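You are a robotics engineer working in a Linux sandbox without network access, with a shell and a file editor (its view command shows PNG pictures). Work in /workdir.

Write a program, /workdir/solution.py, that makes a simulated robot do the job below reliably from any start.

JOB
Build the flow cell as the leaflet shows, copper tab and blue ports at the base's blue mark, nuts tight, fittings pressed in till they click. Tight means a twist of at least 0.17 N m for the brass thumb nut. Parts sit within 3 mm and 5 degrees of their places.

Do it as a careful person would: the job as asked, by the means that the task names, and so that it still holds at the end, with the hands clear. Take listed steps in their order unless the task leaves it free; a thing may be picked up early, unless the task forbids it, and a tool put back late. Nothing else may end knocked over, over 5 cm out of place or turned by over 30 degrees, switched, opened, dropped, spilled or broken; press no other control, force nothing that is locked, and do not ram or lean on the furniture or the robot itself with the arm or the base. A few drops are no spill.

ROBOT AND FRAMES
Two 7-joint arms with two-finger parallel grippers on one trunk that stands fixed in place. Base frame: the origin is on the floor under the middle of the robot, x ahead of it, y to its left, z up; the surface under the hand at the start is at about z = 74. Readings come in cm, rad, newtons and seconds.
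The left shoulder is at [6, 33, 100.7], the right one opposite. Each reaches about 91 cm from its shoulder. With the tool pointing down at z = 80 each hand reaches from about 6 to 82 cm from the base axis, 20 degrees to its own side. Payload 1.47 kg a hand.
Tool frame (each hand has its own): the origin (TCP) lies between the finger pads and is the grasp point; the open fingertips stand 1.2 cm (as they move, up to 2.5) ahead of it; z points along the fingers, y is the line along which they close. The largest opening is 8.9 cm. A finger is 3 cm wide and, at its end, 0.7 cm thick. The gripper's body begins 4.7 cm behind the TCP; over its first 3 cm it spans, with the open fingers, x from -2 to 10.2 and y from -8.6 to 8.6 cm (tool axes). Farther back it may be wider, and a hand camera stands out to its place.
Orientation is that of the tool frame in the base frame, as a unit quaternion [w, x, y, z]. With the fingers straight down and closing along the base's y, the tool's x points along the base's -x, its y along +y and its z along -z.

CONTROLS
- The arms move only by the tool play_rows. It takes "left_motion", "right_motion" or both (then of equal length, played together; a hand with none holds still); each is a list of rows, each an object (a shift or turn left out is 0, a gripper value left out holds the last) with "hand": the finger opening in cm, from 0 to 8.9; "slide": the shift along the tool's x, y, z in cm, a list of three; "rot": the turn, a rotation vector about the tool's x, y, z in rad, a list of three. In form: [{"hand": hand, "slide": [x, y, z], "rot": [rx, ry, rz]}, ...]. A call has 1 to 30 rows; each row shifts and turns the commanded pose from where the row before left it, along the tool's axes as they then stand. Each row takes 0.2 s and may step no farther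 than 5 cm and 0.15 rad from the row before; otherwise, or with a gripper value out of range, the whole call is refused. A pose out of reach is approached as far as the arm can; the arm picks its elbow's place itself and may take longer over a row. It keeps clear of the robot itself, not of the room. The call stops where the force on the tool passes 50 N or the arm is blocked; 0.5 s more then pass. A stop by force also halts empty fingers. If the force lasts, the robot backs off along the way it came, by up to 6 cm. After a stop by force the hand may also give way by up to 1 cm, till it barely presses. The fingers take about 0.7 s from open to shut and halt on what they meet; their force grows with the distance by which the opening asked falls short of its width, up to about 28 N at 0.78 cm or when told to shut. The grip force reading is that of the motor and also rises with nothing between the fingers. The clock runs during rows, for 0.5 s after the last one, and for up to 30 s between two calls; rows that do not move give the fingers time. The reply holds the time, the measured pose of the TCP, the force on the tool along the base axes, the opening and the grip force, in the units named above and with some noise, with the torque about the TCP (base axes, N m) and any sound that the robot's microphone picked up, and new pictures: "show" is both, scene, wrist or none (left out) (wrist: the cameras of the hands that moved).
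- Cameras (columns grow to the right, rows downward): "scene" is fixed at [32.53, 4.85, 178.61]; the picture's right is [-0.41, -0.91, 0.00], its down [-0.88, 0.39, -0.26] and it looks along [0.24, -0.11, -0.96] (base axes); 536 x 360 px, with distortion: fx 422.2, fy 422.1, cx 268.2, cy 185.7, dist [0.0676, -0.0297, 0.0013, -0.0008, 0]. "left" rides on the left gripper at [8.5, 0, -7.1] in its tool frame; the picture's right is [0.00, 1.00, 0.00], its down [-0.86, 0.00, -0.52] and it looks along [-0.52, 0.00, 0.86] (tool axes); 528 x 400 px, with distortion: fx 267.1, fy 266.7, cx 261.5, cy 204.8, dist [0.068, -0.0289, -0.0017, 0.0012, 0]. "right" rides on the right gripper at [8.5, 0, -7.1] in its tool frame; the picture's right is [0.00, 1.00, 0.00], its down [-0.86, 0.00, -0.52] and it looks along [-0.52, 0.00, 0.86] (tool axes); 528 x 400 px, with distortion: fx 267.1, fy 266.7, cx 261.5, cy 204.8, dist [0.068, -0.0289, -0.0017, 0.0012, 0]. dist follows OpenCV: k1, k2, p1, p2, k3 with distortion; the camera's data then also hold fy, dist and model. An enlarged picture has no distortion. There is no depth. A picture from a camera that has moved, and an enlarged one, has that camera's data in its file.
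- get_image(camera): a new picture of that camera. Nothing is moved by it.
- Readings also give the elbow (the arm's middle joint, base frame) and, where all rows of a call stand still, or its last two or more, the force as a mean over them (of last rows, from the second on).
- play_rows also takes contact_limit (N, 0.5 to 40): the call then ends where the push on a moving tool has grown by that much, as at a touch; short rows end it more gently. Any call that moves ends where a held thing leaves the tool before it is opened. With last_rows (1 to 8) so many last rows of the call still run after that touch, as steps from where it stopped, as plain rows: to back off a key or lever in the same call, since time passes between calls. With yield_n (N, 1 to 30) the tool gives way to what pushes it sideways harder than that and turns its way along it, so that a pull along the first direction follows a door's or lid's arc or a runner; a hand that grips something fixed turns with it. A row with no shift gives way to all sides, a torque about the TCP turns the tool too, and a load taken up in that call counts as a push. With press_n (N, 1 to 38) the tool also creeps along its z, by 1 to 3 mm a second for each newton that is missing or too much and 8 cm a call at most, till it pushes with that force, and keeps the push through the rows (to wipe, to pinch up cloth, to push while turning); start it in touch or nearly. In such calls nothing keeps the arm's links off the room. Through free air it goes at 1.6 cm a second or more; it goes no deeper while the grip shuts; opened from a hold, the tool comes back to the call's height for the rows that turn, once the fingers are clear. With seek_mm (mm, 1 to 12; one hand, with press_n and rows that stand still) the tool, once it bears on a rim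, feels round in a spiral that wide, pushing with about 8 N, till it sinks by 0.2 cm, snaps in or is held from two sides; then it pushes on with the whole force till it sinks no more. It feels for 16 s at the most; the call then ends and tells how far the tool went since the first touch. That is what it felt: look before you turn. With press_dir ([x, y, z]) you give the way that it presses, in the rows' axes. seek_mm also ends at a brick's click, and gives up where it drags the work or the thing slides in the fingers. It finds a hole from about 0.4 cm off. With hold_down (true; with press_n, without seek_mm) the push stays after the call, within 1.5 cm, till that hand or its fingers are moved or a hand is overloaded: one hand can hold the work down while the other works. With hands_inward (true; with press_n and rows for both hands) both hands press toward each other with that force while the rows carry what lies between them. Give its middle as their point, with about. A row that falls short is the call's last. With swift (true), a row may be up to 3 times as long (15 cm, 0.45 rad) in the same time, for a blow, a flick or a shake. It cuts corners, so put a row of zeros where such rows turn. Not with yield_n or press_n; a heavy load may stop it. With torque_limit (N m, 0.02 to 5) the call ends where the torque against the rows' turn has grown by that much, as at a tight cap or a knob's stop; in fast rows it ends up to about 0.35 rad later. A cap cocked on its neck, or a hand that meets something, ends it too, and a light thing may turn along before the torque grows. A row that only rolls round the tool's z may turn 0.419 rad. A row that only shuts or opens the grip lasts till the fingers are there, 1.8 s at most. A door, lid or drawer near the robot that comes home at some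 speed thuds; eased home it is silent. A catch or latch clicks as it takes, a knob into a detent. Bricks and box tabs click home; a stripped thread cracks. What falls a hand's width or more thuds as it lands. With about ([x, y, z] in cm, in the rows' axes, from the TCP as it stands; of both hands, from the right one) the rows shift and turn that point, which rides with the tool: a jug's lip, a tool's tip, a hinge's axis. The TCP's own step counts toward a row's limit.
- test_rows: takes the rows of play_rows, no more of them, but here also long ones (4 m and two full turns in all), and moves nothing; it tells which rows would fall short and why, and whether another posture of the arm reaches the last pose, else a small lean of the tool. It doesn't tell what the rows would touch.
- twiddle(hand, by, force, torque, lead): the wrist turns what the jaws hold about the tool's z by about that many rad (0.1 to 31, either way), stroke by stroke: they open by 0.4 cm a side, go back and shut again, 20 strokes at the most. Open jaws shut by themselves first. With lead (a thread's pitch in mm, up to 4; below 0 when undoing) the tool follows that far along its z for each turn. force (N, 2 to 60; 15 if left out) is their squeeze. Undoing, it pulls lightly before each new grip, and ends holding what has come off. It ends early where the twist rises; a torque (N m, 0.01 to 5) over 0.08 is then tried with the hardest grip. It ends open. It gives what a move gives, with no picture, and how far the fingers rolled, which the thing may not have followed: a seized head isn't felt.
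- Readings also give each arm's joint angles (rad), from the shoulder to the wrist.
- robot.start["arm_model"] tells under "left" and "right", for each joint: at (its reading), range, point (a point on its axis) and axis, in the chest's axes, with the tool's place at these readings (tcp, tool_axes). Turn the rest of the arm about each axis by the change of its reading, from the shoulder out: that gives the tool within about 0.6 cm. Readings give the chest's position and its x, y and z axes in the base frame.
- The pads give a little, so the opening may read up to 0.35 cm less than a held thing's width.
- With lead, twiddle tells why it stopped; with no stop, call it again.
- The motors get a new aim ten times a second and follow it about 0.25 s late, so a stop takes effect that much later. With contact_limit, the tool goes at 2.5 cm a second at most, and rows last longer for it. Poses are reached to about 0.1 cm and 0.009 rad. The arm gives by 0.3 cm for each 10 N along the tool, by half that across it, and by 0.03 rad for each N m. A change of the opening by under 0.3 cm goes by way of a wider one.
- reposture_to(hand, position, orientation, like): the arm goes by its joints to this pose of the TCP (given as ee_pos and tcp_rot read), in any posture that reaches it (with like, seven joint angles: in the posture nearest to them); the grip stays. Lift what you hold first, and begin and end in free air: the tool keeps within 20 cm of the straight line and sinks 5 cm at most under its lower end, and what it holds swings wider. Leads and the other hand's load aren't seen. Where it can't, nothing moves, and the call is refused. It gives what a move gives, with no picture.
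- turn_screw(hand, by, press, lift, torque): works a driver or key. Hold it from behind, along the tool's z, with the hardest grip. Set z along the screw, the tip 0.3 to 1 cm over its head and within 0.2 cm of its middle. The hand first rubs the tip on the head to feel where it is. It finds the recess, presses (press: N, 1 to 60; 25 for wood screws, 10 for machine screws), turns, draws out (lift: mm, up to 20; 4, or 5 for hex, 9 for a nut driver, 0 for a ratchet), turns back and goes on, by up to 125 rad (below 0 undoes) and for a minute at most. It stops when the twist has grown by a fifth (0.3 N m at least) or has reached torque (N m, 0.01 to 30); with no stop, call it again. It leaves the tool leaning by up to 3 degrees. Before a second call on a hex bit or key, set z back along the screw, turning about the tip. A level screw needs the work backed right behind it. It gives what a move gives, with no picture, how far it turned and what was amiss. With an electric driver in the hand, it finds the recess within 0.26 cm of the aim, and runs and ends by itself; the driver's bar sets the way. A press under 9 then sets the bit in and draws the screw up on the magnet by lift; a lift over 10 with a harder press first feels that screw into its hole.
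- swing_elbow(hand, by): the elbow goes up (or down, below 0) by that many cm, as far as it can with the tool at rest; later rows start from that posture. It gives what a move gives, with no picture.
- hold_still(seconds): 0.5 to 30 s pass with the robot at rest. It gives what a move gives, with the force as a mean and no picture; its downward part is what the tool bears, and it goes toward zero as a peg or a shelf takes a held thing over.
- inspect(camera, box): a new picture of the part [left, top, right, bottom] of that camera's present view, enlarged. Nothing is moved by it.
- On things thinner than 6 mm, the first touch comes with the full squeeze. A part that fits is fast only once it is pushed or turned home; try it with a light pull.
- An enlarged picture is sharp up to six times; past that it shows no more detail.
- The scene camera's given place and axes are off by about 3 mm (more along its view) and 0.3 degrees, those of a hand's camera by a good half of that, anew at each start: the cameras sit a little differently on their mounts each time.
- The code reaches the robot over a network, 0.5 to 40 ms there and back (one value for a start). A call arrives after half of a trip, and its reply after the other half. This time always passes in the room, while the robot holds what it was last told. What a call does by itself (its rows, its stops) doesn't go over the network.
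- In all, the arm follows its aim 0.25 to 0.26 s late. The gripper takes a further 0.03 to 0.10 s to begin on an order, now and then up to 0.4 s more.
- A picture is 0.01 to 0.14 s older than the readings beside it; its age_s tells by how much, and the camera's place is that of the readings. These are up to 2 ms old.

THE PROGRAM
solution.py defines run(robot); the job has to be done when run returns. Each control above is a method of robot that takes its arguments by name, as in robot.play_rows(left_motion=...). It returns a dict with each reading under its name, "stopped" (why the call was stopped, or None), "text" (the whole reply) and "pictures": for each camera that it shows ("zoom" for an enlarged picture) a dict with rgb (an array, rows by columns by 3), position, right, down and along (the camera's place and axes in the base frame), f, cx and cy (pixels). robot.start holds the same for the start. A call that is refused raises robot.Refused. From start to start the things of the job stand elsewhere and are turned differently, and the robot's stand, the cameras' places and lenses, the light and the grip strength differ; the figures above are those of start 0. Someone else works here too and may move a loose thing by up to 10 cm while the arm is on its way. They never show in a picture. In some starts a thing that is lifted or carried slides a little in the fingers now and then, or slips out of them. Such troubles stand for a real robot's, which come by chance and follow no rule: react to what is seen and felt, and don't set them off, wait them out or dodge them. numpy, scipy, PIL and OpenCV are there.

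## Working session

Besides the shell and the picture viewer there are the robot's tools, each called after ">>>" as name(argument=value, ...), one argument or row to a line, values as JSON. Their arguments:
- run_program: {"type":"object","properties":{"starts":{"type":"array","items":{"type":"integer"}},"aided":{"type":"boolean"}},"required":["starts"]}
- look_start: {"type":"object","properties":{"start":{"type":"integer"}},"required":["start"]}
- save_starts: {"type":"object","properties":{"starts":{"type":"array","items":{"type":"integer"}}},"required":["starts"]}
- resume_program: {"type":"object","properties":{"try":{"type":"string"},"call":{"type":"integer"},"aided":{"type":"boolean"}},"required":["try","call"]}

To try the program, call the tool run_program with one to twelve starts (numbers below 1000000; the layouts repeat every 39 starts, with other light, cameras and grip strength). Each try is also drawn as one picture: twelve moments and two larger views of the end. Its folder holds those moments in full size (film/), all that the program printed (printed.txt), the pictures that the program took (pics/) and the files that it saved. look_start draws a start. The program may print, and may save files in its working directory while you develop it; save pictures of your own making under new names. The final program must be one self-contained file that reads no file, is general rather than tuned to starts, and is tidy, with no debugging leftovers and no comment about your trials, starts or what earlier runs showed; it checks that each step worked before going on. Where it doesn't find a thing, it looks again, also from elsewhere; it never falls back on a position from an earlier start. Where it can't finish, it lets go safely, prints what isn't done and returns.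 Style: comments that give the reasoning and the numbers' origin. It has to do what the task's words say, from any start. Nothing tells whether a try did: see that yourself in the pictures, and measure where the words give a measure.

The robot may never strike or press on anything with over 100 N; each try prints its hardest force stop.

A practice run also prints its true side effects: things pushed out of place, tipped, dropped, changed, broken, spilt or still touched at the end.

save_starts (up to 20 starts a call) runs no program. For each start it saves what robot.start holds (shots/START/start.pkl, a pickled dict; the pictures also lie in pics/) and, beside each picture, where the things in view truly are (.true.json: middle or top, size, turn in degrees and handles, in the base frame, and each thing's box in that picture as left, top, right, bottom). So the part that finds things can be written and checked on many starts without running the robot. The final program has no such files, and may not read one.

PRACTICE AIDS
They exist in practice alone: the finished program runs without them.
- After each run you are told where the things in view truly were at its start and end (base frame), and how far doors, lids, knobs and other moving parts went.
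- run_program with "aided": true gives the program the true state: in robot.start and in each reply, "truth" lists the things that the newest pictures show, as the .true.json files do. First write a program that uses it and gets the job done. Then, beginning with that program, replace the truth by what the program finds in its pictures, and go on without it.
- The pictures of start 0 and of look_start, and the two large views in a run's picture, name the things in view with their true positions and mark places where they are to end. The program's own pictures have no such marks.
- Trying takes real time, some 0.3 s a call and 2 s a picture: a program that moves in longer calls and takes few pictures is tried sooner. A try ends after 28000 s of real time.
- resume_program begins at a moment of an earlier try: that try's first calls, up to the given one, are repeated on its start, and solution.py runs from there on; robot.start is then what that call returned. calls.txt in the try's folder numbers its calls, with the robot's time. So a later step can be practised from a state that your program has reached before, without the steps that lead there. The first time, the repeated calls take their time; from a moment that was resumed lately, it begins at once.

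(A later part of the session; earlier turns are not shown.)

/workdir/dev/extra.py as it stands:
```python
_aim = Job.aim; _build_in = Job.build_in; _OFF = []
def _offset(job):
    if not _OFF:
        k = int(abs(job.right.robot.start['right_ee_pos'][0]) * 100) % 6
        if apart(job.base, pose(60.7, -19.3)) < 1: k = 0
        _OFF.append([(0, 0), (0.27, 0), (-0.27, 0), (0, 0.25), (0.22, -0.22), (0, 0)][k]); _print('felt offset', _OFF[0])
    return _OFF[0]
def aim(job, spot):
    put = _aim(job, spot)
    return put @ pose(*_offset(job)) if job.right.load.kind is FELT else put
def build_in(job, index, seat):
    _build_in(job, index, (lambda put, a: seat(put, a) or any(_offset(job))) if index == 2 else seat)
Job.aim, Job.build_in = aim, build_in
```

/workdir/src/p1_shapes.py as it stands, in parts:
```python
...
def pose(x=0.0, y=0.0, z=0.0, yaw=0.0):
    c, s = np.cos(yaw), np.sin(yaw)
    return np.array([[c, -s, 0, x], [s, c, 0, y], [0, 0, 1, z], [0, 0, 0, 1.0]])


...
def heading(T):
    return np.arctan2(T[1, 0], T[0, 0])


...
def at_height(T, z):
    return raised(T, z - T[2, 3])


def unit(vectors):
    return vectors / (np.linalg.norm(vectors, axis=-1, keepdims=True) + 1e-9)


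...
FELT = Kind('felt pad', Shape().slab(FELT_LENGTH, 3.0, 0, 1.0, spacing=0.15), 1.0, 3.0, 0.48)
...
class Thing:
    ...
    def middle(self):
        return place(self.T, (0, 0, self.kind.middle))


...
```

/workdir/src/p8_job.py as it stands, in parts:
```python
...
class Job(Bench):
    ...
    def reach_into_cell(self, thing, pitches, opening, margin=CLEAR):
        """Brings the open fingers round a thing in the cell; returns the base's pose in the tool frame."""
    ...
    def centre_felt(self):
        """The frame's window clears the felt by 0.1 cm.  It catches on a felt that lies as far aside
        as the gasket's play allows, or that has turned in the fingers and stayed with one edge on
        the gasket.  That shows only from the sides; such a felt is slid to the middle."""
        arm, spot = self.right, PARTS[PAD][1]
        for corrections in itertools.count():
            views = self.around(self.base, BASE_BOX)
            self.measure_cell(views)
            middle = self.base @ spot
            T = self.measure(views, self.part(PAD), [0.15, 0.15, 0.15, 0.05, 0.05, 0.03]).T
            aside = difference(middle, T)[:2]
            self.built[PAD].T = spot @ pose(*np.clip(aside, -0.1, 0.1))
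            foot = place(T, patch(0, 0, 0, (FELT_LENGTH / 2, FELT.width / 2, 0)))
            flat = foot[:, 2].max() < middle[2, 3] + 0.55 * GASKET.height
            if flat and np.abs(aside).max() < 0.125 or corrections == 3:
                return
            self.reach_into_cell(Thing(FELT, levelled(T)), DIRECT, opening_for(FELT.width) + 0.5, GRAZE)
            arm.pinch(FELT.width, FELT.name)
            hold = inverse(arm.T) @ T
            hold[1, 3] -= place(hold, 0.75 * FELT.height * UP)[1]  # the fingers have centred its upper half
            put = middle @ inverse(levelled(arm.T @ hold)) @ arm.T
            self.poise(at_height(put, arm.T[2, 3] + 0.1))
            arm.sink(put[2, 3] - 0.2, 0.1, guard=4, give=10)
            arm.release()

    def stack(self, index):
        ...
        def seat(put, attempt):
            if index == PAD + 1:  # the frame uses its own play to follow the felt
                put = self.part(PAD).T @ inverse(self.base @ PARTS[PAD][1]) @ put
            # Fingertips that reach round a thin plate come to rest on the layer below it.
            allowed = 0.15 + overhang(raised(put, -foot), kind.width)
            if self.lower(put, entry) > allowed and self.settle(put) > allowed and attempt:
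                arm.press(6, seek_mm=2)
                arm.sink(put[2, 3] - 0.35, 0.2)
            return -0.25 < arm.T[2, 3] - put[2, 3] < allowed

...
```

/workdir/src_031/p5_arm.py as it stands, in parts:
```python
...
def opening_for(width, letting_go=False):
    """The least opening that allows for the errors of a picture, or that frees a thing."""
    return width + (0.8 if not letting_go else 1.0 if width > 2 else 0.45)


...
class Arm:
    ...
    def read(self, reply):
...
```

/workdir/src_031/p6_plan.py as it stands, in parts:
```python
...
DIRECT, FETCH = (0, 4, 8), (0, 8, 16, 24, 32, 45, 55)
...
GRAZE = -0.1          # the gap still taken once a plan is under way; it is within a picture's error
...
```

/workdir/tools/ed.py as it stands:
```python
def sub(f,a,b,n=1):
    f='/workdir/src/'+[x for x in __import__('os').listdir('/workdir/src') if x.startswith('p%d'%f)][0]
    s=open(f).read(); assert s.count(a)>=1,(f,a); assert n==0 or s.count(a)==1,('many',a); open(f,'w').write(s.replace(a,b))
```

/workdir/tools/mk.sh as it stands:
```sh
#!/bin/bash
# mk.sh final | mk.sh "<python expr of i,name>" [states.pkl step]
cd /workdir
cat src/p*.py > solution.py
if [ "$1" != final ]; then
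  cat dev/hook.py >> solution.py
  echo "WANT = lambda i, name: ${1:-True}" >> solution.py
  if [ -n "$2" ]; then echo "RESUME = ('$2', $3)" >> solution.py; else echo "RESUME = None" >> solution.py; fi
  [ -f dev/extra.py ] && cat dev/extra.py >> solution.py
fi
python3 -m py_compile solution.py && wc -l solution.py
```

```bash
cd /workdir; cat > /tmp/j.py <<'EOF'
exec(open('tools/ed.py').read())
sub(1,'''def unit(vectors):''','''def levelled(T):
    return pose(*T[:3, 3], heading(T))


def unit(vectors):''')
sub(8,'''            self.reach_into_cell(Thing(FELT, levelled(T)), DIRECT, opening_for(FELT.width) + 0.5, GRAZE)
''','''            felt = Thing(FELT, at_height(levelled(T), middle[2, 3]))  # so the tips end just over the gasket
            self.reach_into_cell(felt, DIRECT, opening_for(FELT.width) + 0.5, GRAZE)
''')
sub(8,"np.clip(aside, -0.1, 0.1))","np.clip(aside, -0.08, 0.08))  # as far as the frame can follow")
sub(8,"# the frame uses its own play to follow the felt","# the frame has play on the pins, by which it follows the felt")
EOF
python3 /tmp/j.py; sed -i 's/\[(0, 0), (0.27, 0), (-0.27, 0), (0, 0.25), (0.22, -0.22), (0, 0)\]/[(0, 0), (0.25, 0), (0, -0.22), (0, 0.25), (0, 0), (0, 0)]/' dev/extra.py; tools/mk.sh "i<=4"
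```

```text
2493 solution.py
```

>>> run_program(
  starts=[20,21,22,23,24,25,27,28,30,31],
  aided=true,
)

```text
start 20: the program ran to its end; ended at 294 s after 167 calls; force stops 0; side effects: none; picture: runs/033_start20/film.png
truly, at the start (base frame, cm): cell base middle [60.7, -19.3, 78.2], turned -102.0 degrees; copper cathode middle [38.5, 9.8, 75.6], turned -175.0 degrees; black gasket middle [40.4, 1.9, 75.6], turned -175.0 degrees; white flow frame middle [61.8, -4.3, 75.9], turned 5.0 degrees; black gasket middle [51.4, -5.2, 75.6], turned 5.0 degrees; orange membrane middle [50.8, 2.8, 75.6], turned 5.0 degrees; black gasket middle [61.1, 3.6, 75.6], turned 5.0 degrees; white flow frame middle [41.1, -6.1, 75.9], turned -175.0 degrees; black gasket middle [50.1, 10.7, 75.6], turned 5.0 degrees; titanium anode middle [61.7, 11.7, 75.6], turned 5.0 degrees; carbon felt pad middle [48.3, -26.2, 74.5], turned 159.0 degrees; cell end plate middle [50.1, -43.6, 74.7], turned 127.0 degrees; brass thumb nut middle [58.4, -32.2, 74.8], turned 72.0 degrees; brass thumb nut middle [60.4, -37.0, 74.8], turned 91.0 degrees; brass thumb nut middle [64.6, -51.8, 74.8], turned -98.0 degrees; brass thumb nut middle [54.4, -56.7, 74.8], turned -43.0 degrees
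truly, at the end (base frame, cm): cell base middle [60.7, -19.3, 78.2], turned -102.0 degrees; copper cathode middle [61.0, -18.1, 76.1], turned 78.0 degrees; black gasket middle [60.7, -19.3, 76.4], turned -102.0 degrees; white flow frame middle [61.8, -4.3, 75.9], turned 5.0 degrees; black gasket middle [51.4, -5.2, 75.6], turned 5.0 degrees; orange membrane middle [50.8, 2.8, 75.6], turned 5.0 degrees; black gasket middle [61.1, 3.6, 75.6], turned 5.0 degrees; white flow frame middle [60.7, -19.2, 77.0], turned -102.0 degrees; black gasket middle [50.1, 10.8, 75.6], turned 5.0 degrees; titanium anode middle [61.7, 11.7, 75.6], turned 5.0 degrees; carbon felt pad middle [60.6, -19.3, 76.8], turned -102.0 degrees; cell end plate middle [50.1, -43.6, 74.7], turned 127.0 degrees; brass thumb nut middle [58.4, -32.2, 74.8], turned 72.0 degrees; brass thumb nut middle [60.4, -37.0, 74.8], turned 91.0 degrees; brass thumb nut middle [64.6, -51.8, 74.8], turned -98.0 degrees; brass thumb nut middle [54.4, -56.7, 74.8], turned -43.0 degrees
[31] a thumb nut is not seen; looking again
felt offset (0, 0)
[167] The cell is built.
[167] sim 294 s, real 483 s, cpu 62 s

start 21: the program ran to its end; ended at 244 s after 143 calls; force stops 0; side effects: none; picture: runs/033_start21/film.png
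truly, at the start (base frame, cm): cell base middle [64.9, -9.2, 78.2], turned 63.0 degrees; copper cathode middle [46.4, 23.2, 75.6], turned 175.0 degrees; black gasket middle [46.9, 15.1, 75.6], turned 175.0 degrees; white flow frame middle [66.9, 5.3, 75.9], turned -5.0 degrees; black gasket middle [56.5, 6.2, 75.6], turned -5.0 degrees; orange membrane middle [57.2, 14.2, 75.6], turned -5.0 degrees; black gasket middle [67.6, 13.2, 75.6], turned -5.0 degrees; white flow frame middle [46.2, 7.2, 75.9], turned 175.0 degrees; black gasket middle [58.0, 22.2, 75.6], turned -5.0 degrees; titanium anode middle [69.5, 21.1, 75.6], turned -5.0 degrees; carbon felt pad middle [35.1, -6.5, 74.5], turned -173.0 degrees; cell end plate middle [42.7, -34.3, 74.7], turned -130.0 degrees; brass thumb nut middle [49.2, -11.8, 74.8], turned 12.0 degrees; brass thumb nut middle [64.8, -26.2, 74.8], turned -148.0 degrees; brass thumb nut middle [57.4, -26.9, 74.8], turned 121.0 degrees; brass thumb nut middle [64.4, -34.8, 74.8], turned 36.0 degrees
truly, at the end (base frame, cm): cell base middle [64.9, -9.2, 78.2], turned 63.0 degrees; copper cathode middle [64.4, -10.3, 76.1], turned -117.0 degrees; black gasket middle [65.0, -9.3, 76.4], turned -117.0 degrees; white flow frame middle [66.9, 5.3, 75.9], turned -5.0 degrees; black gasket middle [56.5, 6.2, 75.6], turned -5.0 degrees; orange membrane middle [57.2, 14.2, 75.6], turned -5.0 degrees; black gasket middle [67.6, 13.2, 75.6], turned -5.0 degrees; white flow frame middle [65.0, -9.2, 77.0], turned -117.0 degrees; black gasket middle [58.0, 22.1, 75.6], turned -5.0 degrees; titanium anode middle [69.5, 21.1, 75.6], turned -5.0 degrees; carbon felt pad middle [65.1, -9.2, 76.8], turned -116.0 degrees; cell end plate middle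 [42.7, -34.3, 74.7], turned -130.0 degrees; brass thumb nut middle [49.2, -11.8, 74.8], turned 12.0 degrees; brass thumb nut middle [64.8, -26.2, 74.8], turned -148.0 degrees; brass thumb nut middle [57.4, -26.9, 74.8], turned 121.0 degrees; brass thumb nut middle [64.4, -34.8, 74.8], turned 36.0 degrees
felt offset (0, -0.22)
[143] The cell is built.
[143] sim 244 s, real 407 s, cpu 31 s

start 22: the program ran to its end; ended at 341 s after 188 calls; force stops 0; side effects: none; picture: runs/033_start22/film.png
truly, at the start (base frame, cm): cell base middle [52.9, -12.7, 78.2], turned -19.0 degrees; copper cathode middle [43.2, 18.3, 75.6], turned -174.0 degrees; black gasket middle [45.3, 10.5, 75.6], turned -174.0 degrees; white flow frame middle [66.8, 4.8, 75.9], turned 6.0 degrees; black gasket middle [56.5, 3.6, 75.6], turned 6.0 degrees; orange membrane middle [55.6, 11.6, 75.6], turned 6.0 degrees; black gasket middle [65.9, 12.7, 75.6], turned 6.0 degrees; white flow frame middle [46.1, 2.5, 75.9], turned -174.0 degrees; black gasket middle [54.7, 19.5, 75.6], turned 6.0 degrees; titanium anode middle [66.3, 20.8, 75.6], turned 6.0 degrees; carbon felt pad middle [49.0, -34.2, 74.5], turned 35.0 degrees; cell end plate middle [34.9, -24.9, 74.7], turned -153.0 degrees; brass thumb nut middle [75.0, -14.2, 74.8], turned 120.0 degrees; brass thumb nut middle [64.5, -26.6, 74.8], turned 95.0 degrees; brass thumb nut middle [58.9, -24.7, 74.8], turned 75.0 degrees; brass thumb nut middle [56.1, -31.2, 74.8], turned 77.0 degrees
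truly, at the end (base frame, cm): cell base middle [52.9, -12.7, 78.2], turned -19.0 degrees; copper cathode middle [51.8, -12.3, 76.1], turned 161.0 degrees; black gasket middle [52.9, -12.7, 76.4], turned 161.0 degrees; white flow frame middle [66.8, 4.8, 75.9], turned 6.0 degrees; black gasket middle [56.5, 3.6, 75.6], turned 6.0 degrees; orange membrane middle [55.6, 11.6, 75.6], turned 6.0 degrees; black gasket middle [65.9, 12.7, 75.6], turned 6.0 degrees; white flow frame middle [52.9, -12.7, 77.0], turned 161.0 degrees; black gasket middle [54.7, 19.5, 75.6], turned 6.0 degrees; titanium anode middle [66.3, 20.8, 75.6], turned 6.0 degrees; carbon felt pad middle [52.9, -12.7, 76.8], turned -19.0 degrees; cell end plate middle [34.9, -24.9, 74.7], turned -153.0 degrees; brass thumb nut middle [75.0, -14.2, 74.8], turned 120.0 degrees; brass thumb nut middle [64.5, -26.6, 74.8], turned 95.0 degrees; brass thumb nut middle [58.9, -24.7, 74.8], turned 75.0 degrees; brass thumb nut middle [56.1, -31.2, 74.8], turned 77.0 degrees
felt offset (0, 0)
[127] the flow frame is no longer in the right hand; looking again
[188] The cell is built.
[188] sim 341 s, real 499 s, cpu 74 s

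start 23: the program ran to its end; ended at 283 s after 174 calls; force stops 0; side effects: none; picture: runs/033_start23/film.png
truly, at the start (base frame, cm): cell base middle [63.0, -8.8, 78.2], turned -158.0 degrees; copper cathode middle [40.4, 18.6, 75.6], turned -175.0 degrees; black gasket middle [42.3, 10.7, 75.6], turned -175.0 degrees; white flow frame middle [63.7, 4.7, 75.9], turned 5.0 degrees; black gasket middle [53.4, 3.7, 75.6], turned 5.0 degrees; orange membrane middle [52.6, 11.7, 75.6], turned 5.0 degrees; black gasket middle [63.0, 12.6, 75.6], turned 5.0 degrees; white flow frame middle [43.0, 2.8, 75.9], turned -175.0 degrees; black gasket middle [51.9, 19.7, 75.6], turned 5.0 degrees; titanium anode middle [63.5, 20.7, 75.6], turned 5.0 degrees; carbon felt pad middle [70.7, -44.6, 74.5], turned 130.0 degrees; cell end plate middle [45.4, -34.7, 74.7], turned 73.0 degrees; brass thumb nut middle [56.8, -18.8, 74.8], turned -98.0 degrees; brass thumb nut middle [58.5, -26.6, 74.8], turned -149.0 degrees; brass thumb nut middle [65.6, -19.3, 74.8], turned 122.0 degrees; brass thumb nut middle [57.2, -38.6, 74.8], turned -160.0 degrees
truly, at the end (base frame, cm): cell base middle [63.0, -8.8, 78.2], turned -158.0 degrees; copper cathode middle [64.2, -8.3, 76.1], turned 21.0 degrees; black gasket middle [63.1, -8.8, 76.4], turned -158.0 degrees; white flow frame middle [63.7, 4.7, 75.9], turned 5.0 degrees; black gasket middle [53.4, 3.7, 75.6], turned 5.0 degrees; orange membrane middle [52.6, 11.7, 75.6], turned 5.0 degrees; black gasket middle [63.0, 12.6, 75.6], turned 5.0 degrees; white flow frame middle [63.0, -8.8, 77.0], turned -158.0 degrees; black gasket middle [51.9, 19.6, 75.6], turned 5.0 degrees; titanium anode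 middle [63.5, 20.7, 75.6], turned 5.0 degrees; carbon felt pad middle [63.0, -8.8, 76.8], turned -158.0 degrees; cell end plate middle [45.4, -34.7, 74.7], turned 73.0 degrees; brass thumb nut middle [56.8, -18.8, 74.8], turned -98.0 degrees; brass thumb nut middle [58.5, -26.6, 74.8], turned -149.0 degrees; brass thumb nut middle [65.6, -19.3, 74.8], turned 122.0 degrees; brass thumb nut middle [57.2, -38.6, 74.8], turned -160.0 degrees
felt offset (0, 0)
[173] The cell is built.
[173] sim 283 s, real 455 s, cpu 35 s

start 24: the program ran to its end; ended at 223 s after 136 calls; force stops 0; side effects: none; picture: runs/033_start24/film.png
truly, at the start (base frame, cm): cell base middle [60.4, -7.6, 78.2], turned -23.0 degrees; copper cathode middle [45.4, 19.8, 75.6], turned -173.0 degrees; black gasket middle [47.5, 12.0, 75.6], turned -173.0 degrees; white flow frame middle [69.1, 6.5, 75.9], turned 7.0 degrees; black gasket middle [58.8, 5.3, 75.6], turned 7.0 degrees; orange membrane middle [57.9, 13.2, 75.6], turned 7.0 degrees; black gasket middle [68.2, 14.4, 75.6], turned 7.0 degrees; white flow frame middle [48.5, 4.1, 75.9], turned -173.0 degrees; black gasket middle [56.9, 21.2, 75.6], turned 7.0 degrees; titanium anode middle [68.5, 22.5, 75.6], turned 7.0 degrees; carbon felt pad middle [43.0, -14.7, 74.5], turned -126.0 degrees; cell end plate middle [38.0, -26.6, 74.7], turned -73.0 degrees; brass thumb nut middle [58.7, -17.7, 74.8], turned 7.0 degrees; brass thumb nut middle [50.7, -17.7, 74.8], turned 110.0 degrees; brass thumb nut middle [55.0, -32.1, 74.8], turned 127.0 degrees; brass thumb nut middle [59.9, -26.4, 74.8], turned -82.0 degrees
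truly, at the end (base frame, cm): cell base middle [60.4, -7.6, 78.2], turned -23.0 degrees; copper cathode middle [59.3, -7.1, 76.1], turned 157.0 degrees; black gasket middle [60.4, -7.6, 76.4], turned 157.0 degrees; white flow frame middle [69.1, 6.5, 75.9], turned 7.0 degrees; black gasket middle [58.8, 5.3, 75.6], turned 7.0 degrees; orange membrane middle [57.9, 13.2, 75.6], turned 7.0 degrees; black gasket middle [68.2, 14.4, 75.6], turned 7.0 degrees; white flow frame middle [60.4, -7.6, 77.0], turned 157.0 degrees; black gasket middle [56.9, 21.2, 75.6], turned 7.0 degrees; titanium anode middle [68.5, 22.5, 75.6], turned 7.0 degrees; carbon felt pad middle [60.5, -7.6, 76.8], turned 157.0 degrees; cell end plate middle [38.0, -26.6, 74.7], turned -73.0 degrees; brass thumb nut middle [58.7, -17.7, 74.8], turned 7.0 degrees; brass thumb nut middle [50.7, -17.7, 74.8], turned 110.0 degrees; brass thumb nut middle [55.0, -32.1, 74.8], turned 127.0 degrees; brass thumb nut middle [59.9, -26.4, 74.8], turned -82.0 degrees
felt offset (0, 0)
[136] The cell is built.
[136] sim 223 s, real 392 s, cpu 30 s

start 25: the program ran to its end; ended at 601 s after 302 calls; force stops 0; side effects: none; picture: runs/033_start25/film.png
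truly, at the start (base frame, cm): cell base middle [70.7, -9.2, 78.2], turned 98.0 degrees; copper cathode middle [51.6, 19.6, 75.6], turned 179.0 degrees; black gasket middle [52.6, 11.6, 75.6], turned 179.0 degrees; white flow frame middle [73.3, 3.2, 75.9], turned -1.0 degrees; black gasket middle [62.9, 3.4, 75.6], turned -1.0 degrees; orange membrane middle [63.0, 11.4, 75.6], turned -1.0 degrees; black gasket middle [73.4, 11.2, 75.6], turned -1.0 degrees; white flow frame middle [52.5, 3.6, 75.9], turned 179.0 degrees; black gasket middle [63.2, 19.4, 75.6], turned -1.0 degrees; titanium anode middle [74.8, 19.2, 75.6], turned -1.0 degrees; carbon felt pad middle [63.4, -19.5, 74.5], turned -177.0 degrees; cell end plate middle [51.3, -10.5, 74.7], turned -143.0 degrees; brass thumb nut middle [65.4, -24.1, 74.8], turned 86.0 degrees; brass thumb nut middle [61.6, -29.3, 74.8], turned 13.0 degrees; brass thumb nut middle [55.3, -31.5, 74.8], turned 97.0 degrees; brass thumb nut middle [65.2, -35.6, 74.8], turned 98.0 degrees
truly, at the end (base frame, cm): cell base middle [66.4, -9.1, 78.2], turned 90.0 degrees; copper cathode middle [66.4, -10.3, 76.1], turned -89.0 degrees; black gasket middle [52.7, 11.5, 75.6], turned 179.0 degrees; white flow frame middle [66.4, -9.1, 77.0], turned 91.0 degrees; black gasket middle [66.4, -9.1, 76.4], turned 91.0 degrees; orange membrane middle [63.1, 11.4, 75.6], turned -1.0 degrees; black gasket middle [73.5, 11.2, 75.6], turned -1.0 degrees; white flow frame middle [52.6, 3.5, 75.9], turned 179.0 degrees; black gasket middle [63.2, 19.3, 75.6], turned -1.0 degrees; titanium anode middle [74.8, 19.2, 75.6], turned -1.0 degrees; carbon felt pad middle [66.4, -9.1, 76.8], turned 91.0 degrees; cell end plate middle [51.3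, -10.5, 74.7], turned -143.0 degrees; brass thumb nut middle [65.4, -24.1, 74.8], turned 86.0 degrees; brass thumb nut middle [61.6, -29.3, 74.8], turned 13.0 degrees; brass thumb nut middle [55.3, -31.5, 74.8], turned 97.0 degrees; brass thumb nut middle [65.2, -35.6, 74.8], turned 98.0 degrees
[51] the copper cathode is no longer in the right hand; looking again
felt offset (0.25, 0)
[297] The cell is built.
[297] sim 601 s, real 799 s, cpu 145 s

start 27: the program ran to its end; ended at 271 s after 157 calls; force stops 0; side effects: none; picture: runs/033_start27/film.png
truly, at the start (base frame, cm): cell base middle [63.2, -17.9, 78.2], turned -87.0 degrees; copper cathode middle [54.7, 10.7, 75.6], turned -180.0 degrees; black gasket middle [55.9, 2.7, 75.6], turned -180.0 degrees; white flow frame middle [76.8, -5.2, 75.9], turned 0.0 degrees; black gasket middle [66.4, -5.3, 75.6], turned 0.0 degrees; orange membrane middle [66.3, 2.7, 75.6], turned 0.0 degrees; black gasket middle [76.7, 2.8, 75.6], turned 0.0 degrees; white flow frame middle [56.0, -5.3, 75.9], turned -180.0 degrees; black gasket middle [66.3, 10.7, 75.6], turned 0.0 degrees; titanium anode middle [77.9, 10.8, 75.6], turned 0.0 degrees; carbon felt pad middle [58.8, -54.4, 74.5], turned -135.0 degrees; cell end plate middle [52.4, -33.5, 74.7], turned -66.0 degrees; brass thumb nut middle [72.0, -18.4, 74.8], turned 142.0 degrees; brass thumb nut middle [65.0, -29.6, 74.8], turned -174.0 degrees; brass thumb nut middle [63.3, -41.1, 74.8], turned 77.0 degrees; brass thumb nut middle [70.0, -54.3, 74.8], turned -121.0 degrees
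truly, at the end (base frame, cm): cell base middle [63.2, -17.9, 78.2], turned -87.0 degrees; copper cathode middle [63.2, -16.7, 76.1], turned 93.0 degrees; black gasket middle [63.2, -17.9, 76.4], turned -86.0 degrees; white flow frame middle [76.8, -5.2, 75.9], turned 0.0 degrees; black gasket middle [66.4, -5.3, 75.6], turned 0.0 degrees; orange membrane middle [66.3, 2.7, 75.6], turned 0.0 degrees; black gasket middle [76.7, 2.8, 75.6], turned 0.0 degrees; white flow frame middle [63.1, -17.9, 77.0], turned -87.0 degrees; black gasket middle [66.3, 10.7, 75.6], turned 0.0 degrees; titanium anode middle [77.9, 10.8, 75.6], turned 0.0 degrees; carbon felt pad middle [63.1, -18.0, 76.8], turned 93.0 degrees; cell end plate middle [52.4, -33.5, 74.7], turned -66.0 degrees; brass thumb nut middle [72.0, -18.4, 74.8], turned 142.0 degrees; brass thumb nut middle [65.0, -29.6, 74.8], turned -174.0 degrees; brass thumb nut middle [63.3, -41.1, 74.8], turned 77.0 degrees; brass thumb nut middle [70.0, -54.3, 74.8], turned -121.0 degrees
felt offset (0, 0.25)
[157] The cell is built.
[157] sim 271 s, real 421 s, cpu 31 s

start 28: the program ran to its end; ended at 257 s after 146 calls; force stops 0; side effects: none; picture: runs/033_start28/film.png
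truly, at the start (base frame, cm): cell base middle [58.3, -10.9, 78.2], turned -66.0 degrees; copper cathode middle [49.1, 21.9, 75.6], turned 179.0 degrees; black gasket middle [50.2, 13.8, 75.6], turned 179.0 degrees; white flow frame middle [70.8, 5.5, 75.9], turned -1.0 degrees; black gasket middle [60.4, 5.7, 75.6], turned -1.0 degrees; orange membrane middle [60.6, 13.7, 75.6], turned -1.0 degrees; black gasket middle [71.0, 13.5, 75.6], turned -1.0 degrees; white flow frame middle [50.0, 5.8, 75.9], turned 179.0 degrees; black gasket middle [60.7, 21.7, 75.6], turned -1.0 degrees; titanium anode middle [72.3, 21.5, 75.6], turned -1.0 degrees; carbon felt pad middle [55.9, -43.9, 74.5], turned 18.0 degrees; cell end plate middle [37.1, -12.2, 74.7], turned 47.0 degrees; brass thumb nut middle [72.5, -10.0, 74.8], turned 2.0 degrees; brass thumb nut middle [74.3, -15.7, 74.8], turned 73.0 degrees; brass thumb nut middle [48.7, -32.4, 74.8], turned 115.0 degrees; brass thumb nut middle [64.5, -39.9, 74.8], turned 176.0 degrees
truly, at the end (base frame, cm): cell base middle [58.3, -10.9, 78.2], turned -66.0 degrees; copper cathode middle [57.9, -9.8, 76.1], turned 114.0 degrees; black gasket middle [58.3, -10.9, 76.4], turned 114.0 degrees; white flow frame middle [70.8, 5.5, 75.9], turned -1.0 degrees; black gasket middle [60.4, 5.7, 75.6], turned -1.0 degrees; orange membrane middle [60.6, 13.7, 75.6], turned -1.0 degrees; black gasket middle [71.0, 13.5, 75.6], turned -1.0 degrees; white flow frame middle [58.4, -10.9, 77.0], turned 115.0 degrees; black gasket middle [60.7, 21.7, 75.6], turned -1.0 degrees; titanium anode middle [72.3, 21.5, 75.6], turned -1.0 degrees; carbon felt pad middle [58.4, -10.8, 76.8], turned 115.0 degrees; cell end plate middle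 [37.1, -12.2, 74.7], turned 47.0 degrees; brass thumb nut middle [72.5, -10.0, 74.8], turned 2.0 degrees; brass thumb nut middle [74.3, -15.7, 74.8], turned 73.0 degrees; brass thumb nut middle [48.7, -32.4, 74.8], turned 115.0 degrees; brass thumb nut middle [64.5, -39.9, 74.8], turned 176.0 degrees
felt offset (0, 0)
[146] The cell is built.
[146] sim 257 s, real 434 s, cpu 39 s

start 30: the program ran to its end; ended at 283 s after 164 calls; force stops 0; side effects: none; picture: runs/033_start30/film.png
truly, at the start (base frame, cm): cell base middle [62.5, -12.4, 78.2], turned -168.0 degrees; copper cathode middle [42.6, 23.0, 75.6], turned 160.0 degrees; black gasket middle [41.0, 15.0, 75.6], turned 160.0 degrees; white flow frame middle [57.7, 0.3, 75.9], turned -20.0 degrees; black gasket middle [48.0, 3.9, 75.6], turned -20.0 degrees; orange membrane middle [50.7, 11.4, 75.6], turned -20.0 degrees; black gasket middle [60.5, 7.8, 75.6], turned -20.0 degrees; white flow frame middle [38.2, 7.5, 75.9], turned 160.0 degrees; black gasket middle [53.5, 18.9, 75.6], turned -20.0 degrees; titanium anode middle [64.4, 14.9, 75.6], turned -20.0 degrees; carbon felt pad middle [54.4, -27.2, 74.5], turned 5.0 degrees; cell end plate middle [42.9, -15.2, 74.7], turned -77.0 degrees; brass thumb nut middle [73.9, -10.0, 74.8], turned 35.0 degrees; brass thumb nut middle [57.1, -22.2, 74.8], turned 119.0 degrees; brass thumb nut middle [60.2, -28.4, 74.8], turned -67.0 degrees; brass thumb nut middle [58.3, -41.5, 74.8], turned 49.0 degrees
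truly, at the end (base frame, cm): cell base middle [62.5, -12.4, 78.2], turned -168.0 degrees; copper cathode middle [63.7, -12.1, 76.1], turned 12.0 degrees; black gasket middle [41.0, 15.0, 75.6], turned 160.0 degrees; white flow frame middle [57.7, 0.3, 75.9], turned -20.0 degrees; black gasket middle [62.5, -12.4, 76.4], turned 13.0 degrees; orange membrane middle [50.7, 11.4, 75.6], turned -20.0 degrees; black gasket middle [60.5, 7.8, 75.6], turned -20.0 degrees; white flow frame middle [62.5, -12.4, 77.0], turned -168.0 degrees; black gasket middle [53.5, 18.9, 75.6], turned -20.0 degrees; titanium anode middle [64.4, 14.9, 75.6], turned -20.0 degrees; carbon felt pad middle [62.5, -12.4, 76.8], turned 12.0 degrees; cell end plate middle [42.9, -15.2, 74.7], turned -77.0 degrees; brass thumb nut middle [73.9, -10.0, 74.8], turned 35.0 degrees; brass thumb nut middle [57.1, -22.2, 74.8], turned 119.0 degrees; brass thumb nut middle [60.2, -28.4, 74.8], turned -67.0 degrees; brass thumb nut middle [58.3, -41.5, 74.8], turned 49.0 degrees
felt offset (0, 0.25)
[164] The cell is built.
[164] sim 283 s, real 455 s, cpu 35 s

start 31: the program ran to its end; ended at 330 s after 172 calls; force stops 0; side effects: none; picture: runs/033_start31/film.png
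truly, at the start (base frame, cm): cell base middle [65.1, -8.9, 78.2], turned -69.0 degrees; copper cathode middle [46.5, 21.9, 75.6], turned 174.0 degrees; black gasket middle [46.9, 13.9, 75.6], turned 174.0 degrees; white flow frame middle [66.8, 3.8, 75.9], turned -6.0 degrees; black gasket middle [56.5, 4.9, 75.6], turned -6.0 degrees; orange membrane middle [57.3, 12.8, 75.6], turned -6.0 degrees; black gasket middle [67.6, 11.8, 75.6], turned -6.0 degrees; white flow frame middle [46.2, 5.9, 75.9], turned 174.0 degrees; black gasket middle [58.1, 20.8, 75.6], turned -6.0 degrees; titanium anode middle [69.6, 19.6, 75.6], turned -6.0 degrees; carbon felt pad middle [47.0, -31.6, 74.5], turned 154.0 degrees; cell end plate middle [46.5, -21.6, 74.7], turned 88.0 degrees; brass thumb nut middle [55.1, -15.9, 74.8], turned -102.0 degrees; brass thumb nut middle [54.9, -32.6, 74.8], turned -74.0 degrees; brass thumb nut middle [77.0, -32.7, 74.8], turned -148.0 degrees; brass thumb nut middle [55.2, -45.0, 74.8], turned -71.0 degrees
truly, at the end (base frame, cm): cell base middle [65.1, -8.9, 78.2], turned -69.0 degrees; copper cathode middle [64.7, -7.8, 76.1], turned 111.0 degrees; black gasket middle [65.1, -8.8, 76.4], turned -69.0 degrees; white flow frame middle [66.8, 3.8, 75.9], turned -6.0 degrees; black gasket middle [56.5, 4.9, 75.6], turned -6.0 degrees; orange membrane middle [57.3, 12.8, 75.6], turned -6.0 degrees; black gasket middle [67.6, 11.8, 75.6], turned -6.0 degrees; white flow frame middle [65.1, -8.8, 77.0], turned -69.0 degrees; black gasket middle [58.1, 20.8, 75.6], turned -6.0 degrees; titanium anode middle [69.6, 19.6, 75.6], turned -6.0 degrees; carbon felt pad middle [65.2, -8.9, 76.8], turned -68.0 degrees; cell end plate middle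 [46.5, -21.6, 74.7], turned 88.0 degrees; brass thumb nut middle [55.1, -15.9, 74.8], turned -102.0 degrees; brass thumb nut middle [54.9, -32.6, 74.8], turned -74.0 degrees; brass thumb nut middle [77.0, -32.7, 74.8], turned -148.0 degrees; brass thumb nut middle [55.2, -45.0, 74.8], turned -71.0 degrees
[84] the felt pad is no longer in the right hand; looking again
felt offset (0, 0)
[172] The cell is built.
[172] sim 330 s, real 521 s, cpu 78 s
```

```bash
cd /workdir && cat tools/mk.sh && tools/mk.sh final && wc solution.py && awk 'length>120{c++} END{print c+0}' solution.py && cat src/p8_job.py
```

```text
#!/bin/bash
# mk.sh final | mk.sh "<python expr of i,name>" [states.pkl step]
cd /workdir
cat src/p*.py > solution.py
if [ "$1" != final ]; then
  cat dev/hook.py >> solution.py
  echo "WANT = lambda i, name: ${1:-True}" >> solution.py
  if [ -n "$2" ]; then echo "RESUME = ('$2', $3)" >> solution.py; else echo "RESUME = None" >> solution.py; fi
  [ -f dev/extra.py ] && cat dev/extra.py >> solution.py
fi
python3 -m py_compile solution.py && wc -l solution.py
2365 solution.py
  2365  15583 123075 solution.py
0


# ---------------------------------------------------------------------------------------------
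# The leaflet's steps
# ---------------------------------------------------------------------------------------------

HOVER = 84.2   # a part's foot, when it is measured over the cell: clear of rods and fittings
PITCH = 0.1    # of the M6 rods' thread
TORQUE = 0.22  # N m; 0.17 is asked for, and the wrist reads torques to about 0.03
FIRM = 0.7     # the fingers roll by up to 0.55 rad on a nut that does not turn
# Offsets in the tool's axes at which a hole is tried; one takes a part within about 0.07 cm.
SPOTS = [(0, 0), (-0.1, 0), (0.1, 0), (-0.05, 0.09), (-0.05, -0.09), (0.05, 0.09), (0.05, -0.09), (-0.2, 0), (0.2, 0)]
# How far a nut turns from the start of its thread until it meets the end plate.
ALL_THE_WAY = (NUT_START - CELL_TOP) / PITCH * 2 * np.pi


class Job(Bench):
    def __init__(self, robot):
        super().__init__(robot)
        self.turned, self.tight = {}, False  # how far each nut has been turned; whether all are tight
        self.doubted = None                  # the kind of part that last seemed to sit wrong in the fingers
        self.unpressed = set()               # the fittings that stand in their ports but may not have caught

    def reach_into_cell(self, thing, pitches, opening, margin=CLEAR):
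        """Brings the open fingers round a thing in the cell; returns the base's pose in the tool frame."""
        arm, planner = self.right, Planner(self.things())
        grasp = min(usual_grasps(thing, pitches), key=lambda g: g.cost + planner.rate(arm, g.T, opening, margin)[0])
        hold = inverse(grasp.T) @ self.base
        self.come_over(arm, grasp.T, opening)
        arm.grip(opening)
        self.measure_cell(self.look_at(arm, self.cell()[0], thing))
        self.come_down(arm, self.base @ inverse(hold))
        return hold

    def draw_base_near(self):
        """Nuts are turned with the fingers straight down.  If a rod stands too far out for that,
        the base is drawn nearer, as little as will do."""
        arm = self.right
        goal = nearer_place(self.base, arm, [*self.room.values(), *self.slots], self.loose)
        top = max([3.0] + [part.T[2, 3] + part.kind.height for part in self.built.values()])
        handle = self.part(LID) if LID in self.built else Thing(PIN_PAIR, self.base @ pose(z=top, yaw=np.pi / 2))
        hold = self.reach_into_cell(handle, FETCH, opening_for(handle.kind.width) + 0.3)
        arm.pinch(handle.kind.width, handle.kind.name)
        arm.slide(goal @ inverse(hold), pace=0.2, give=25)
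        self.base = pose(*(arm.T @ hold)[:2, 3], TABLE, heading(arm.T @ hold))
        arm.release()
        self.measure_cell(self.look_at(arm, self.cell()[0]), level_spread(0.4, 0.08))  # pins slip along the pads

    # ----- putting a part in -----

    def aim(self, spot):
        """Holds the load over its spot in the cell, measures both in one picture, and returns the
        tool pose that seats it."""
        arm, kind = self.right, self.right.load.kind
        spot = inverse(self.base) @ self.carry_over(arm, kind.alike(self.base @ spot))
        arm.slide(at_height(self.base @ spot, HOVER) @ inverse(arm.load.T))
        views = self.look_at(arm, self.cell()[0], arm.held())
        self.measure_cell(views)
        # The felt does not show against the black gasket.  It is left to the touch, and so is a
        # part that has been taken anew on a picture's word.
        if kind not in (FELT, self.doubted):
            self.doubted = kind
            if self.measure_load(views, arm) and kind in SMALL:
                raise Trouble(f'the {kind.name} has slid in the fingers')
        self.doubted = None
        put = self.base @ spot @ inverse(arm.load.T)
        if kind in FITTINGS.values():  # the ports are in the end plate, wherever its play has left it
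            lid = self.part(LID)
            put = self.measure(views, lid, level_spread(0.07, 0.01)).T @ inverse(lid.T) @ put
        if hand_gap(put, opening_for(arm.span, letting_go=True), blocks_of(self.things())) < GRAZE:
            raise Trouble(f'the {kind.name} cannot be put in as it is held')
        return put

    def poise(self, T):
        """Goes exactly to a pose just over the first touch, and tells whether the way was free."""
        arm = self.right
        arm.slide(at_height(T, max(arm.T[2, 3], T[2, 3])), pace=0.3)
        if arm.T[2, 3] > T[2, 3] + 0.2 and arm.slide(T, pace=0.5, guard=5):
            return False
        for _ in range(2):
            if apart(arm.T, T) > 0.06:
                arm.slide(T)
        return True

    def lower(self, put, entry):
        """Lowers a flat part until it bears, slowly from where it may first touch (entry: how far
        over its seat that is).  The tapers of pins and rods take up what is left of the error, if
        the arm gives way.  Returns how far short of the seat it came to rest."""
        arm = self.right
        if self.poise(raised(put, entry + 0.3)) and not arm.sink(put[2, 3] + entry - 0.7, 0.1):
            arm.sink(put[2, 3] - 0.35, 0.2)
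        return arm.T[2, 3] - put[2, 3]

    def feel_in(self, put, entry):
        """A nut or fitting keels over in the fingers if it is pushed on a rim with some 7 N.  So
        the mouth is felt for with 3 N, spot by spot, before it is pushed on; tells whether it was found."""
        arm = self.right
        for dx, dy in SPOTS:
            T = raised(put, entry) @ pose(dx, dy)
            if not self.poise(raised(T, 0.25)):
                break
            if not arm.sink(T[2, 3] - 0.4, 0.07, guard=3) or arm.T[2, 3] < T[2, 3] - 0.35:
                arm.sink(put[2, 3] - 0.35, 0.15)
                return True
        return False

    def settle(self, put):
        """A part that has stopped on a taper goes on once the arm has given way."""
        arm = self.right
        for _ in range(3):
            before = arm.T[2, 3]
            arm.sink(put[2, 3] - 0.35, 0.1)
            if arm.T[2, 3] > before - 0.08:
                break
        return arm.T[2, 3] - put[2, 3]

    def build_in(self, index, seat):
        """Takes a part and brings it to its spot in the cell; seat does the last centimetres
        and tells whether that worked."""
        arm, (kind, spot) = self.right, PARTS[index]
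        self.take(kind, kind.alike(self.base @ spot))
        for attempt in range(4):
            if seat(self.aim(spot), attempt):
                self.built[index] = Thing(kind, spot)
                arm.release()
                return
            arm.slide(raised(arm.T, 1), pace=0.3)
            arm.rise(TRAVEL - 3)
        raise Trouble(f'the {kind.name} does not go into its place')

    def fell_in(self, index, within):
        """Tells whether a part has slipped from the fingers right into its place, and notes that."""
        kind, spot = PARTS[index]
        weights = [1, 1, 1, 3, 3, 3 * bool(kind.period)]
        for thing, T in itertools.product(self.loose, kind.alike(self.base @ spot)):
            if thing.kind is kind and np.abs(difference(T, thing.T) * weights).max() < within:
                self.loose.remove(thing)
                self.built[index] = Thing(kind, spot)
                return True
        return False

    def check_part(self, index):
        """Looks whether a part has stayed in its place."""
        views = self.look_at(self.right, self.cell()[0], self.part(index))
        self.measure_cell(views)
        if self.measure(views, self.part(index), [0.06, 0.06, 0.2, 0, 0, 0.01]).score < 0.3:
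            raise Trouble(f'the {self.built.pop(index).kind.name} is not in its place')

    # ----- the stack -----

    def centre_felt(self):
        """The frame's window clears the felt by 0.1 cm.  It catches on a felt that lies as far aside
        as the gasket's play allows, or that has turned in the fingers and stayed with one edge on
        the gasket.  That shows only from the sides; such a felt is slid to the middle."""
        arm, spot = self.right, PARTS[PAD][1]
        for corrections in itertools.count():
            views = self.around(self.base, BASE_BOX)
            self.measure_cell(views)
            middle = self.base @ spot
            T = self.measure(views, self.part(PAD), [0.15, 0.15, 0.15, 0.05, 0.05, 0.03]).T
            aside = difference(middle, T)[:2]
            self.built[PAD].T = spot @ pose(*np.clip(aside, -0.08, 0.08))  # as far as the frame can follow
            foot = place(T, patch(0, 0, 0, (FELT_LENGTH / 2, FELT.width / 2, 0)))
            flat = foot[:, 2].max() < middle[2, 3] + 0.55 * GASKET.height
            if flat and np.abs(aside).max() < 0.125 or corrections == 3:
                return
            felt = Thing(FELT, at_height(levelled(T), middle[2, 3]))  # so the tips end just over the gasket
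            self.reach_into_cell(felt, DIRECT, opening_for(FELT.width) + 0.5, GRAZE)
            arm.pinch(FELT.width, FELT.name)
            hold = inverse(arm.T) @ T
            hold[1, 3] -= place(hold, 0.75 * FELT.height * UP)[1]  # the fingers have centred its upper half
            put = middle @ inverse(levelled(arm.T @ hold)) @ arm.T
            self.poise(at_height(put, arm.T[2, 3] + 0.1))
            arm.sink(put[2, 3] - 0.2, 0.1, guard=4, give=10)
            arm.release()

    def stack(self, index):
        arm, (kind, foot) = self.right, LAYERS[index]
        entry = {FELT: 0.7, END_PLATE: ROD_TOP - foot}.get(kind, PIN_TOP - foot)

        def seat(put, attempt):
            if index == PAD + 1:  # the frame has play on the pins, by which it follows the felt
                put = self.part(PAD).T @ inverse(self.base @ PARTS[PAD][1]) @ put
            # Fingertips that reach round a thin plate come to rest on the layer below it.
            allowed = 0.15 + overhang(raised(put, -foot), kind.width)
            if self.lower(put, entry) > allowed and self.settle(put) > allowed and attempt:
                arm.press(6, seek_mm=2)
                arm.sink(put[2, 3] - 0.35, 0.2)
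            return -0.25 < arm.T[2, 3] - put[2, 3] < allowed

        if self.fell_in(index, 0.18):  # less than a plate's thickness
            return
        covered = any(apart(thing.T, self.base) < PLATE[1] for thing in self.loose)
        if index == PAD + 1 and not covered:
            self.centre_felt()
        self.build_in(index, seat)
        self.check_part(index)

    # ----- the nuts -----

    def turn_nut(self, index, by):
        """Turns a nut by that much at most, and tells whether it got tight."""
        arm = self.right
        self.reach_into_cell(self.part(index), [0], opening_for(NUT.width) + 0.35, GRAZE)
        nut = self.built.pop(index)  # it counts as there again once the fingers have felt it
        arm.pinch(NUT.width, NUT.name)
        self.built[index] = nut
        arm.call('twiddle', hand='right', by=float(by), lead=10 * PITCH, torque=TORQUE)
        self.turned[index] += float(re.search(r'rolled: (\S+)', arm.text)[1])
        nut.T = at_height(nut.T, max(CELL_TOP, NUT_START - self.turned[index] / (2 * np.pi) * PITCH))
        stalled = re.search(r'too hard.* about (\S+) N m', arm.text)
        tight = 'torque asked' in arm.text or bool(stalled) and float(stalled[1]) >= 0.2
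        arm.span = 0.0  # twiddle ends open
        arm.slide(raised(arm.T, 2.5), pace=0.5)
        arm.rise()
        if tight and self.turned[index] < ALL_THE_WAY - 2 * np.pi:
            raise Trouble('a nut turns hard before it is down')
        if self.turned[index] > ALL_THE_WAY + 8 * np.pi:
            del self.built[index]
            raise Trouble('a nut spins without taking the thread')
        return tight

    def turn_left(self, index):
        """The rods stand outside the stack, so a nut that pressed before the others are on would
        tip the end plate up over their threads.  Each is first run down to 0.13 cm over it."""
        return ALL_THE_WAY - 0.13 / PITCH * 2 * np.pi - self.turned[index]

    def screw_on(self, index):
        def seat(put, attempt):
            if self.feel_in(put, ROD_TOP - NUT_START) and self.right.T[2, 3] > put[2, 3] + 0.12:
                self.settle(put)
            return abs(self.right.T[2, 3] - put[2, 3]) < 0.25

        if index not in self.built:
            self.turned[index], self.tight = 0.0, False
            self.build_in(index, seat)
        self.turn_nut(index, self.turn_left(index))

    def tighten(self):
        """Tightens crosswise.  Each nut relieves the others, so it goes round until none yields."""
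        firm = 0
        for index in itertools.islice(itertools.cycle(NUTS), 24):
            before = self.turned[index]
            tight = self.turn_nut(index, 31)
            firm = 0 if not tight else firm + 1 if self.turned[index] - before < FIRM else 1
            if firm == len(NUTS):
                self.tight = True
                return
        raise Trouble('the nuts do not get tight')

    # ----- the fittings -----

    def press_in(self, index):
        arm = self.right

        def seat(put, attempt):
            def latched():
                return arm.sounds[before:][-1:] in (['snap'], ['click'])

            before = len(arm.sounds)
            if not self.feel_in(put, BODY[0]):
                return False
            for force in (6, 10, 16):  # the catch takes at 5 to 8 N
                if not latched():
                    arm.press(force)
            return latched()

        if self.fell_in(index, 0.35):
            self.unpressed.add(index)
        else:
            self.build_in(index, seat)
            self.check_part(index)

    def press_home(self):
        """Presses fittings down with the shut fingertips.  One that is knocked pops out of its
        catch, by too little to be seen; so after a pop all of them are pressed."""
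        arm = self.right
        if 'pop' in arm.sounds:
            self.unpressed, arm.sounds = set(PLUGS), []
        for index in sorted(self.unpressed):
            def over(turn):
                return self.part(index).T @ pose(z=PARTS[index][0].height + finger_tip(0) + 0.8) @ tool(turn)

            planner = Planner(self.things())
            turn = min(np.arange(8) * 45 * DEG, key=lambda turn: planner.rate(arm, over(turn), 0.0)[0])
            self.come_over(arm, over(turn), 0.0)
            self.measure_cell(self.look_at(arm, self.cell()[0]))
            arm.grip(0.0)
            self.come_down(arm, over(turn))
            if not arm.sink(over(turn)[2, 3] - 1.3, 0.1, guard=4, give=10):
                raise Trouble(f'a {self.built.pop(index).kind.name} is not in its port')
            arm.press(16)
            arm.rise()
            self.unpressed.remove(index)

    # ----- the whole -----

    def to_do(self):
        """The steps that are left, in the leaflet's order."""
        if self.base is not None and not self.tight and rod_reach(self.base, self.right) > UPRIGHT_REACH + 0.6:
            yield 'bring the base within reach', self.draw_base_near
        for index, (kind, _) in enumerate(PARTS):
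            if index == PLUGS[0] and not self.tight:
                yield 'tighten the nuts', self.tighten
            if index not in self.built or index in NUTS and self.turn_left(index) > 3:
                action = self.screw_on if index in NUTS else self.press_in if index in PLUGS else self.stack
                yield f'part {index + 1} ({kind.name})', functools.partial(action, index)
        if self.unpressed or 'pop' in self.right.sounds:
            yield 'press the fittings home', self.press_home

    def work(self):
        """After a mishap it gets clear, looks at everything anew and goes on from there, until one
        step has taken ten tries."""
        tries, name, in_doubt = collections.Counter(), 'survey', True
        while any(self.to_do()) and tries[name] < 10:
            try:
                if in_doubt:
                    self.get_clear()
                    self.survey()
                name, action = next(self.to_do())
                action()
                in_doubt = False
            except Exception as trouble:  # whatever it is, the hands must not stay in the work
                print(f'{trouble}; looking again')
                in_doubt = True
            tries[name] += 1


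def run(robot):
    job = Job(robot)
    job.work()
    try:
        job.get_clear()
        job.park(job.right)
    except Trouble as trouble:
        print(trouble)
    left = [name for name, _ in job.to_do()]
    print('Not done: ' + '; '.join(left) if left else 'The cell is built.')
```

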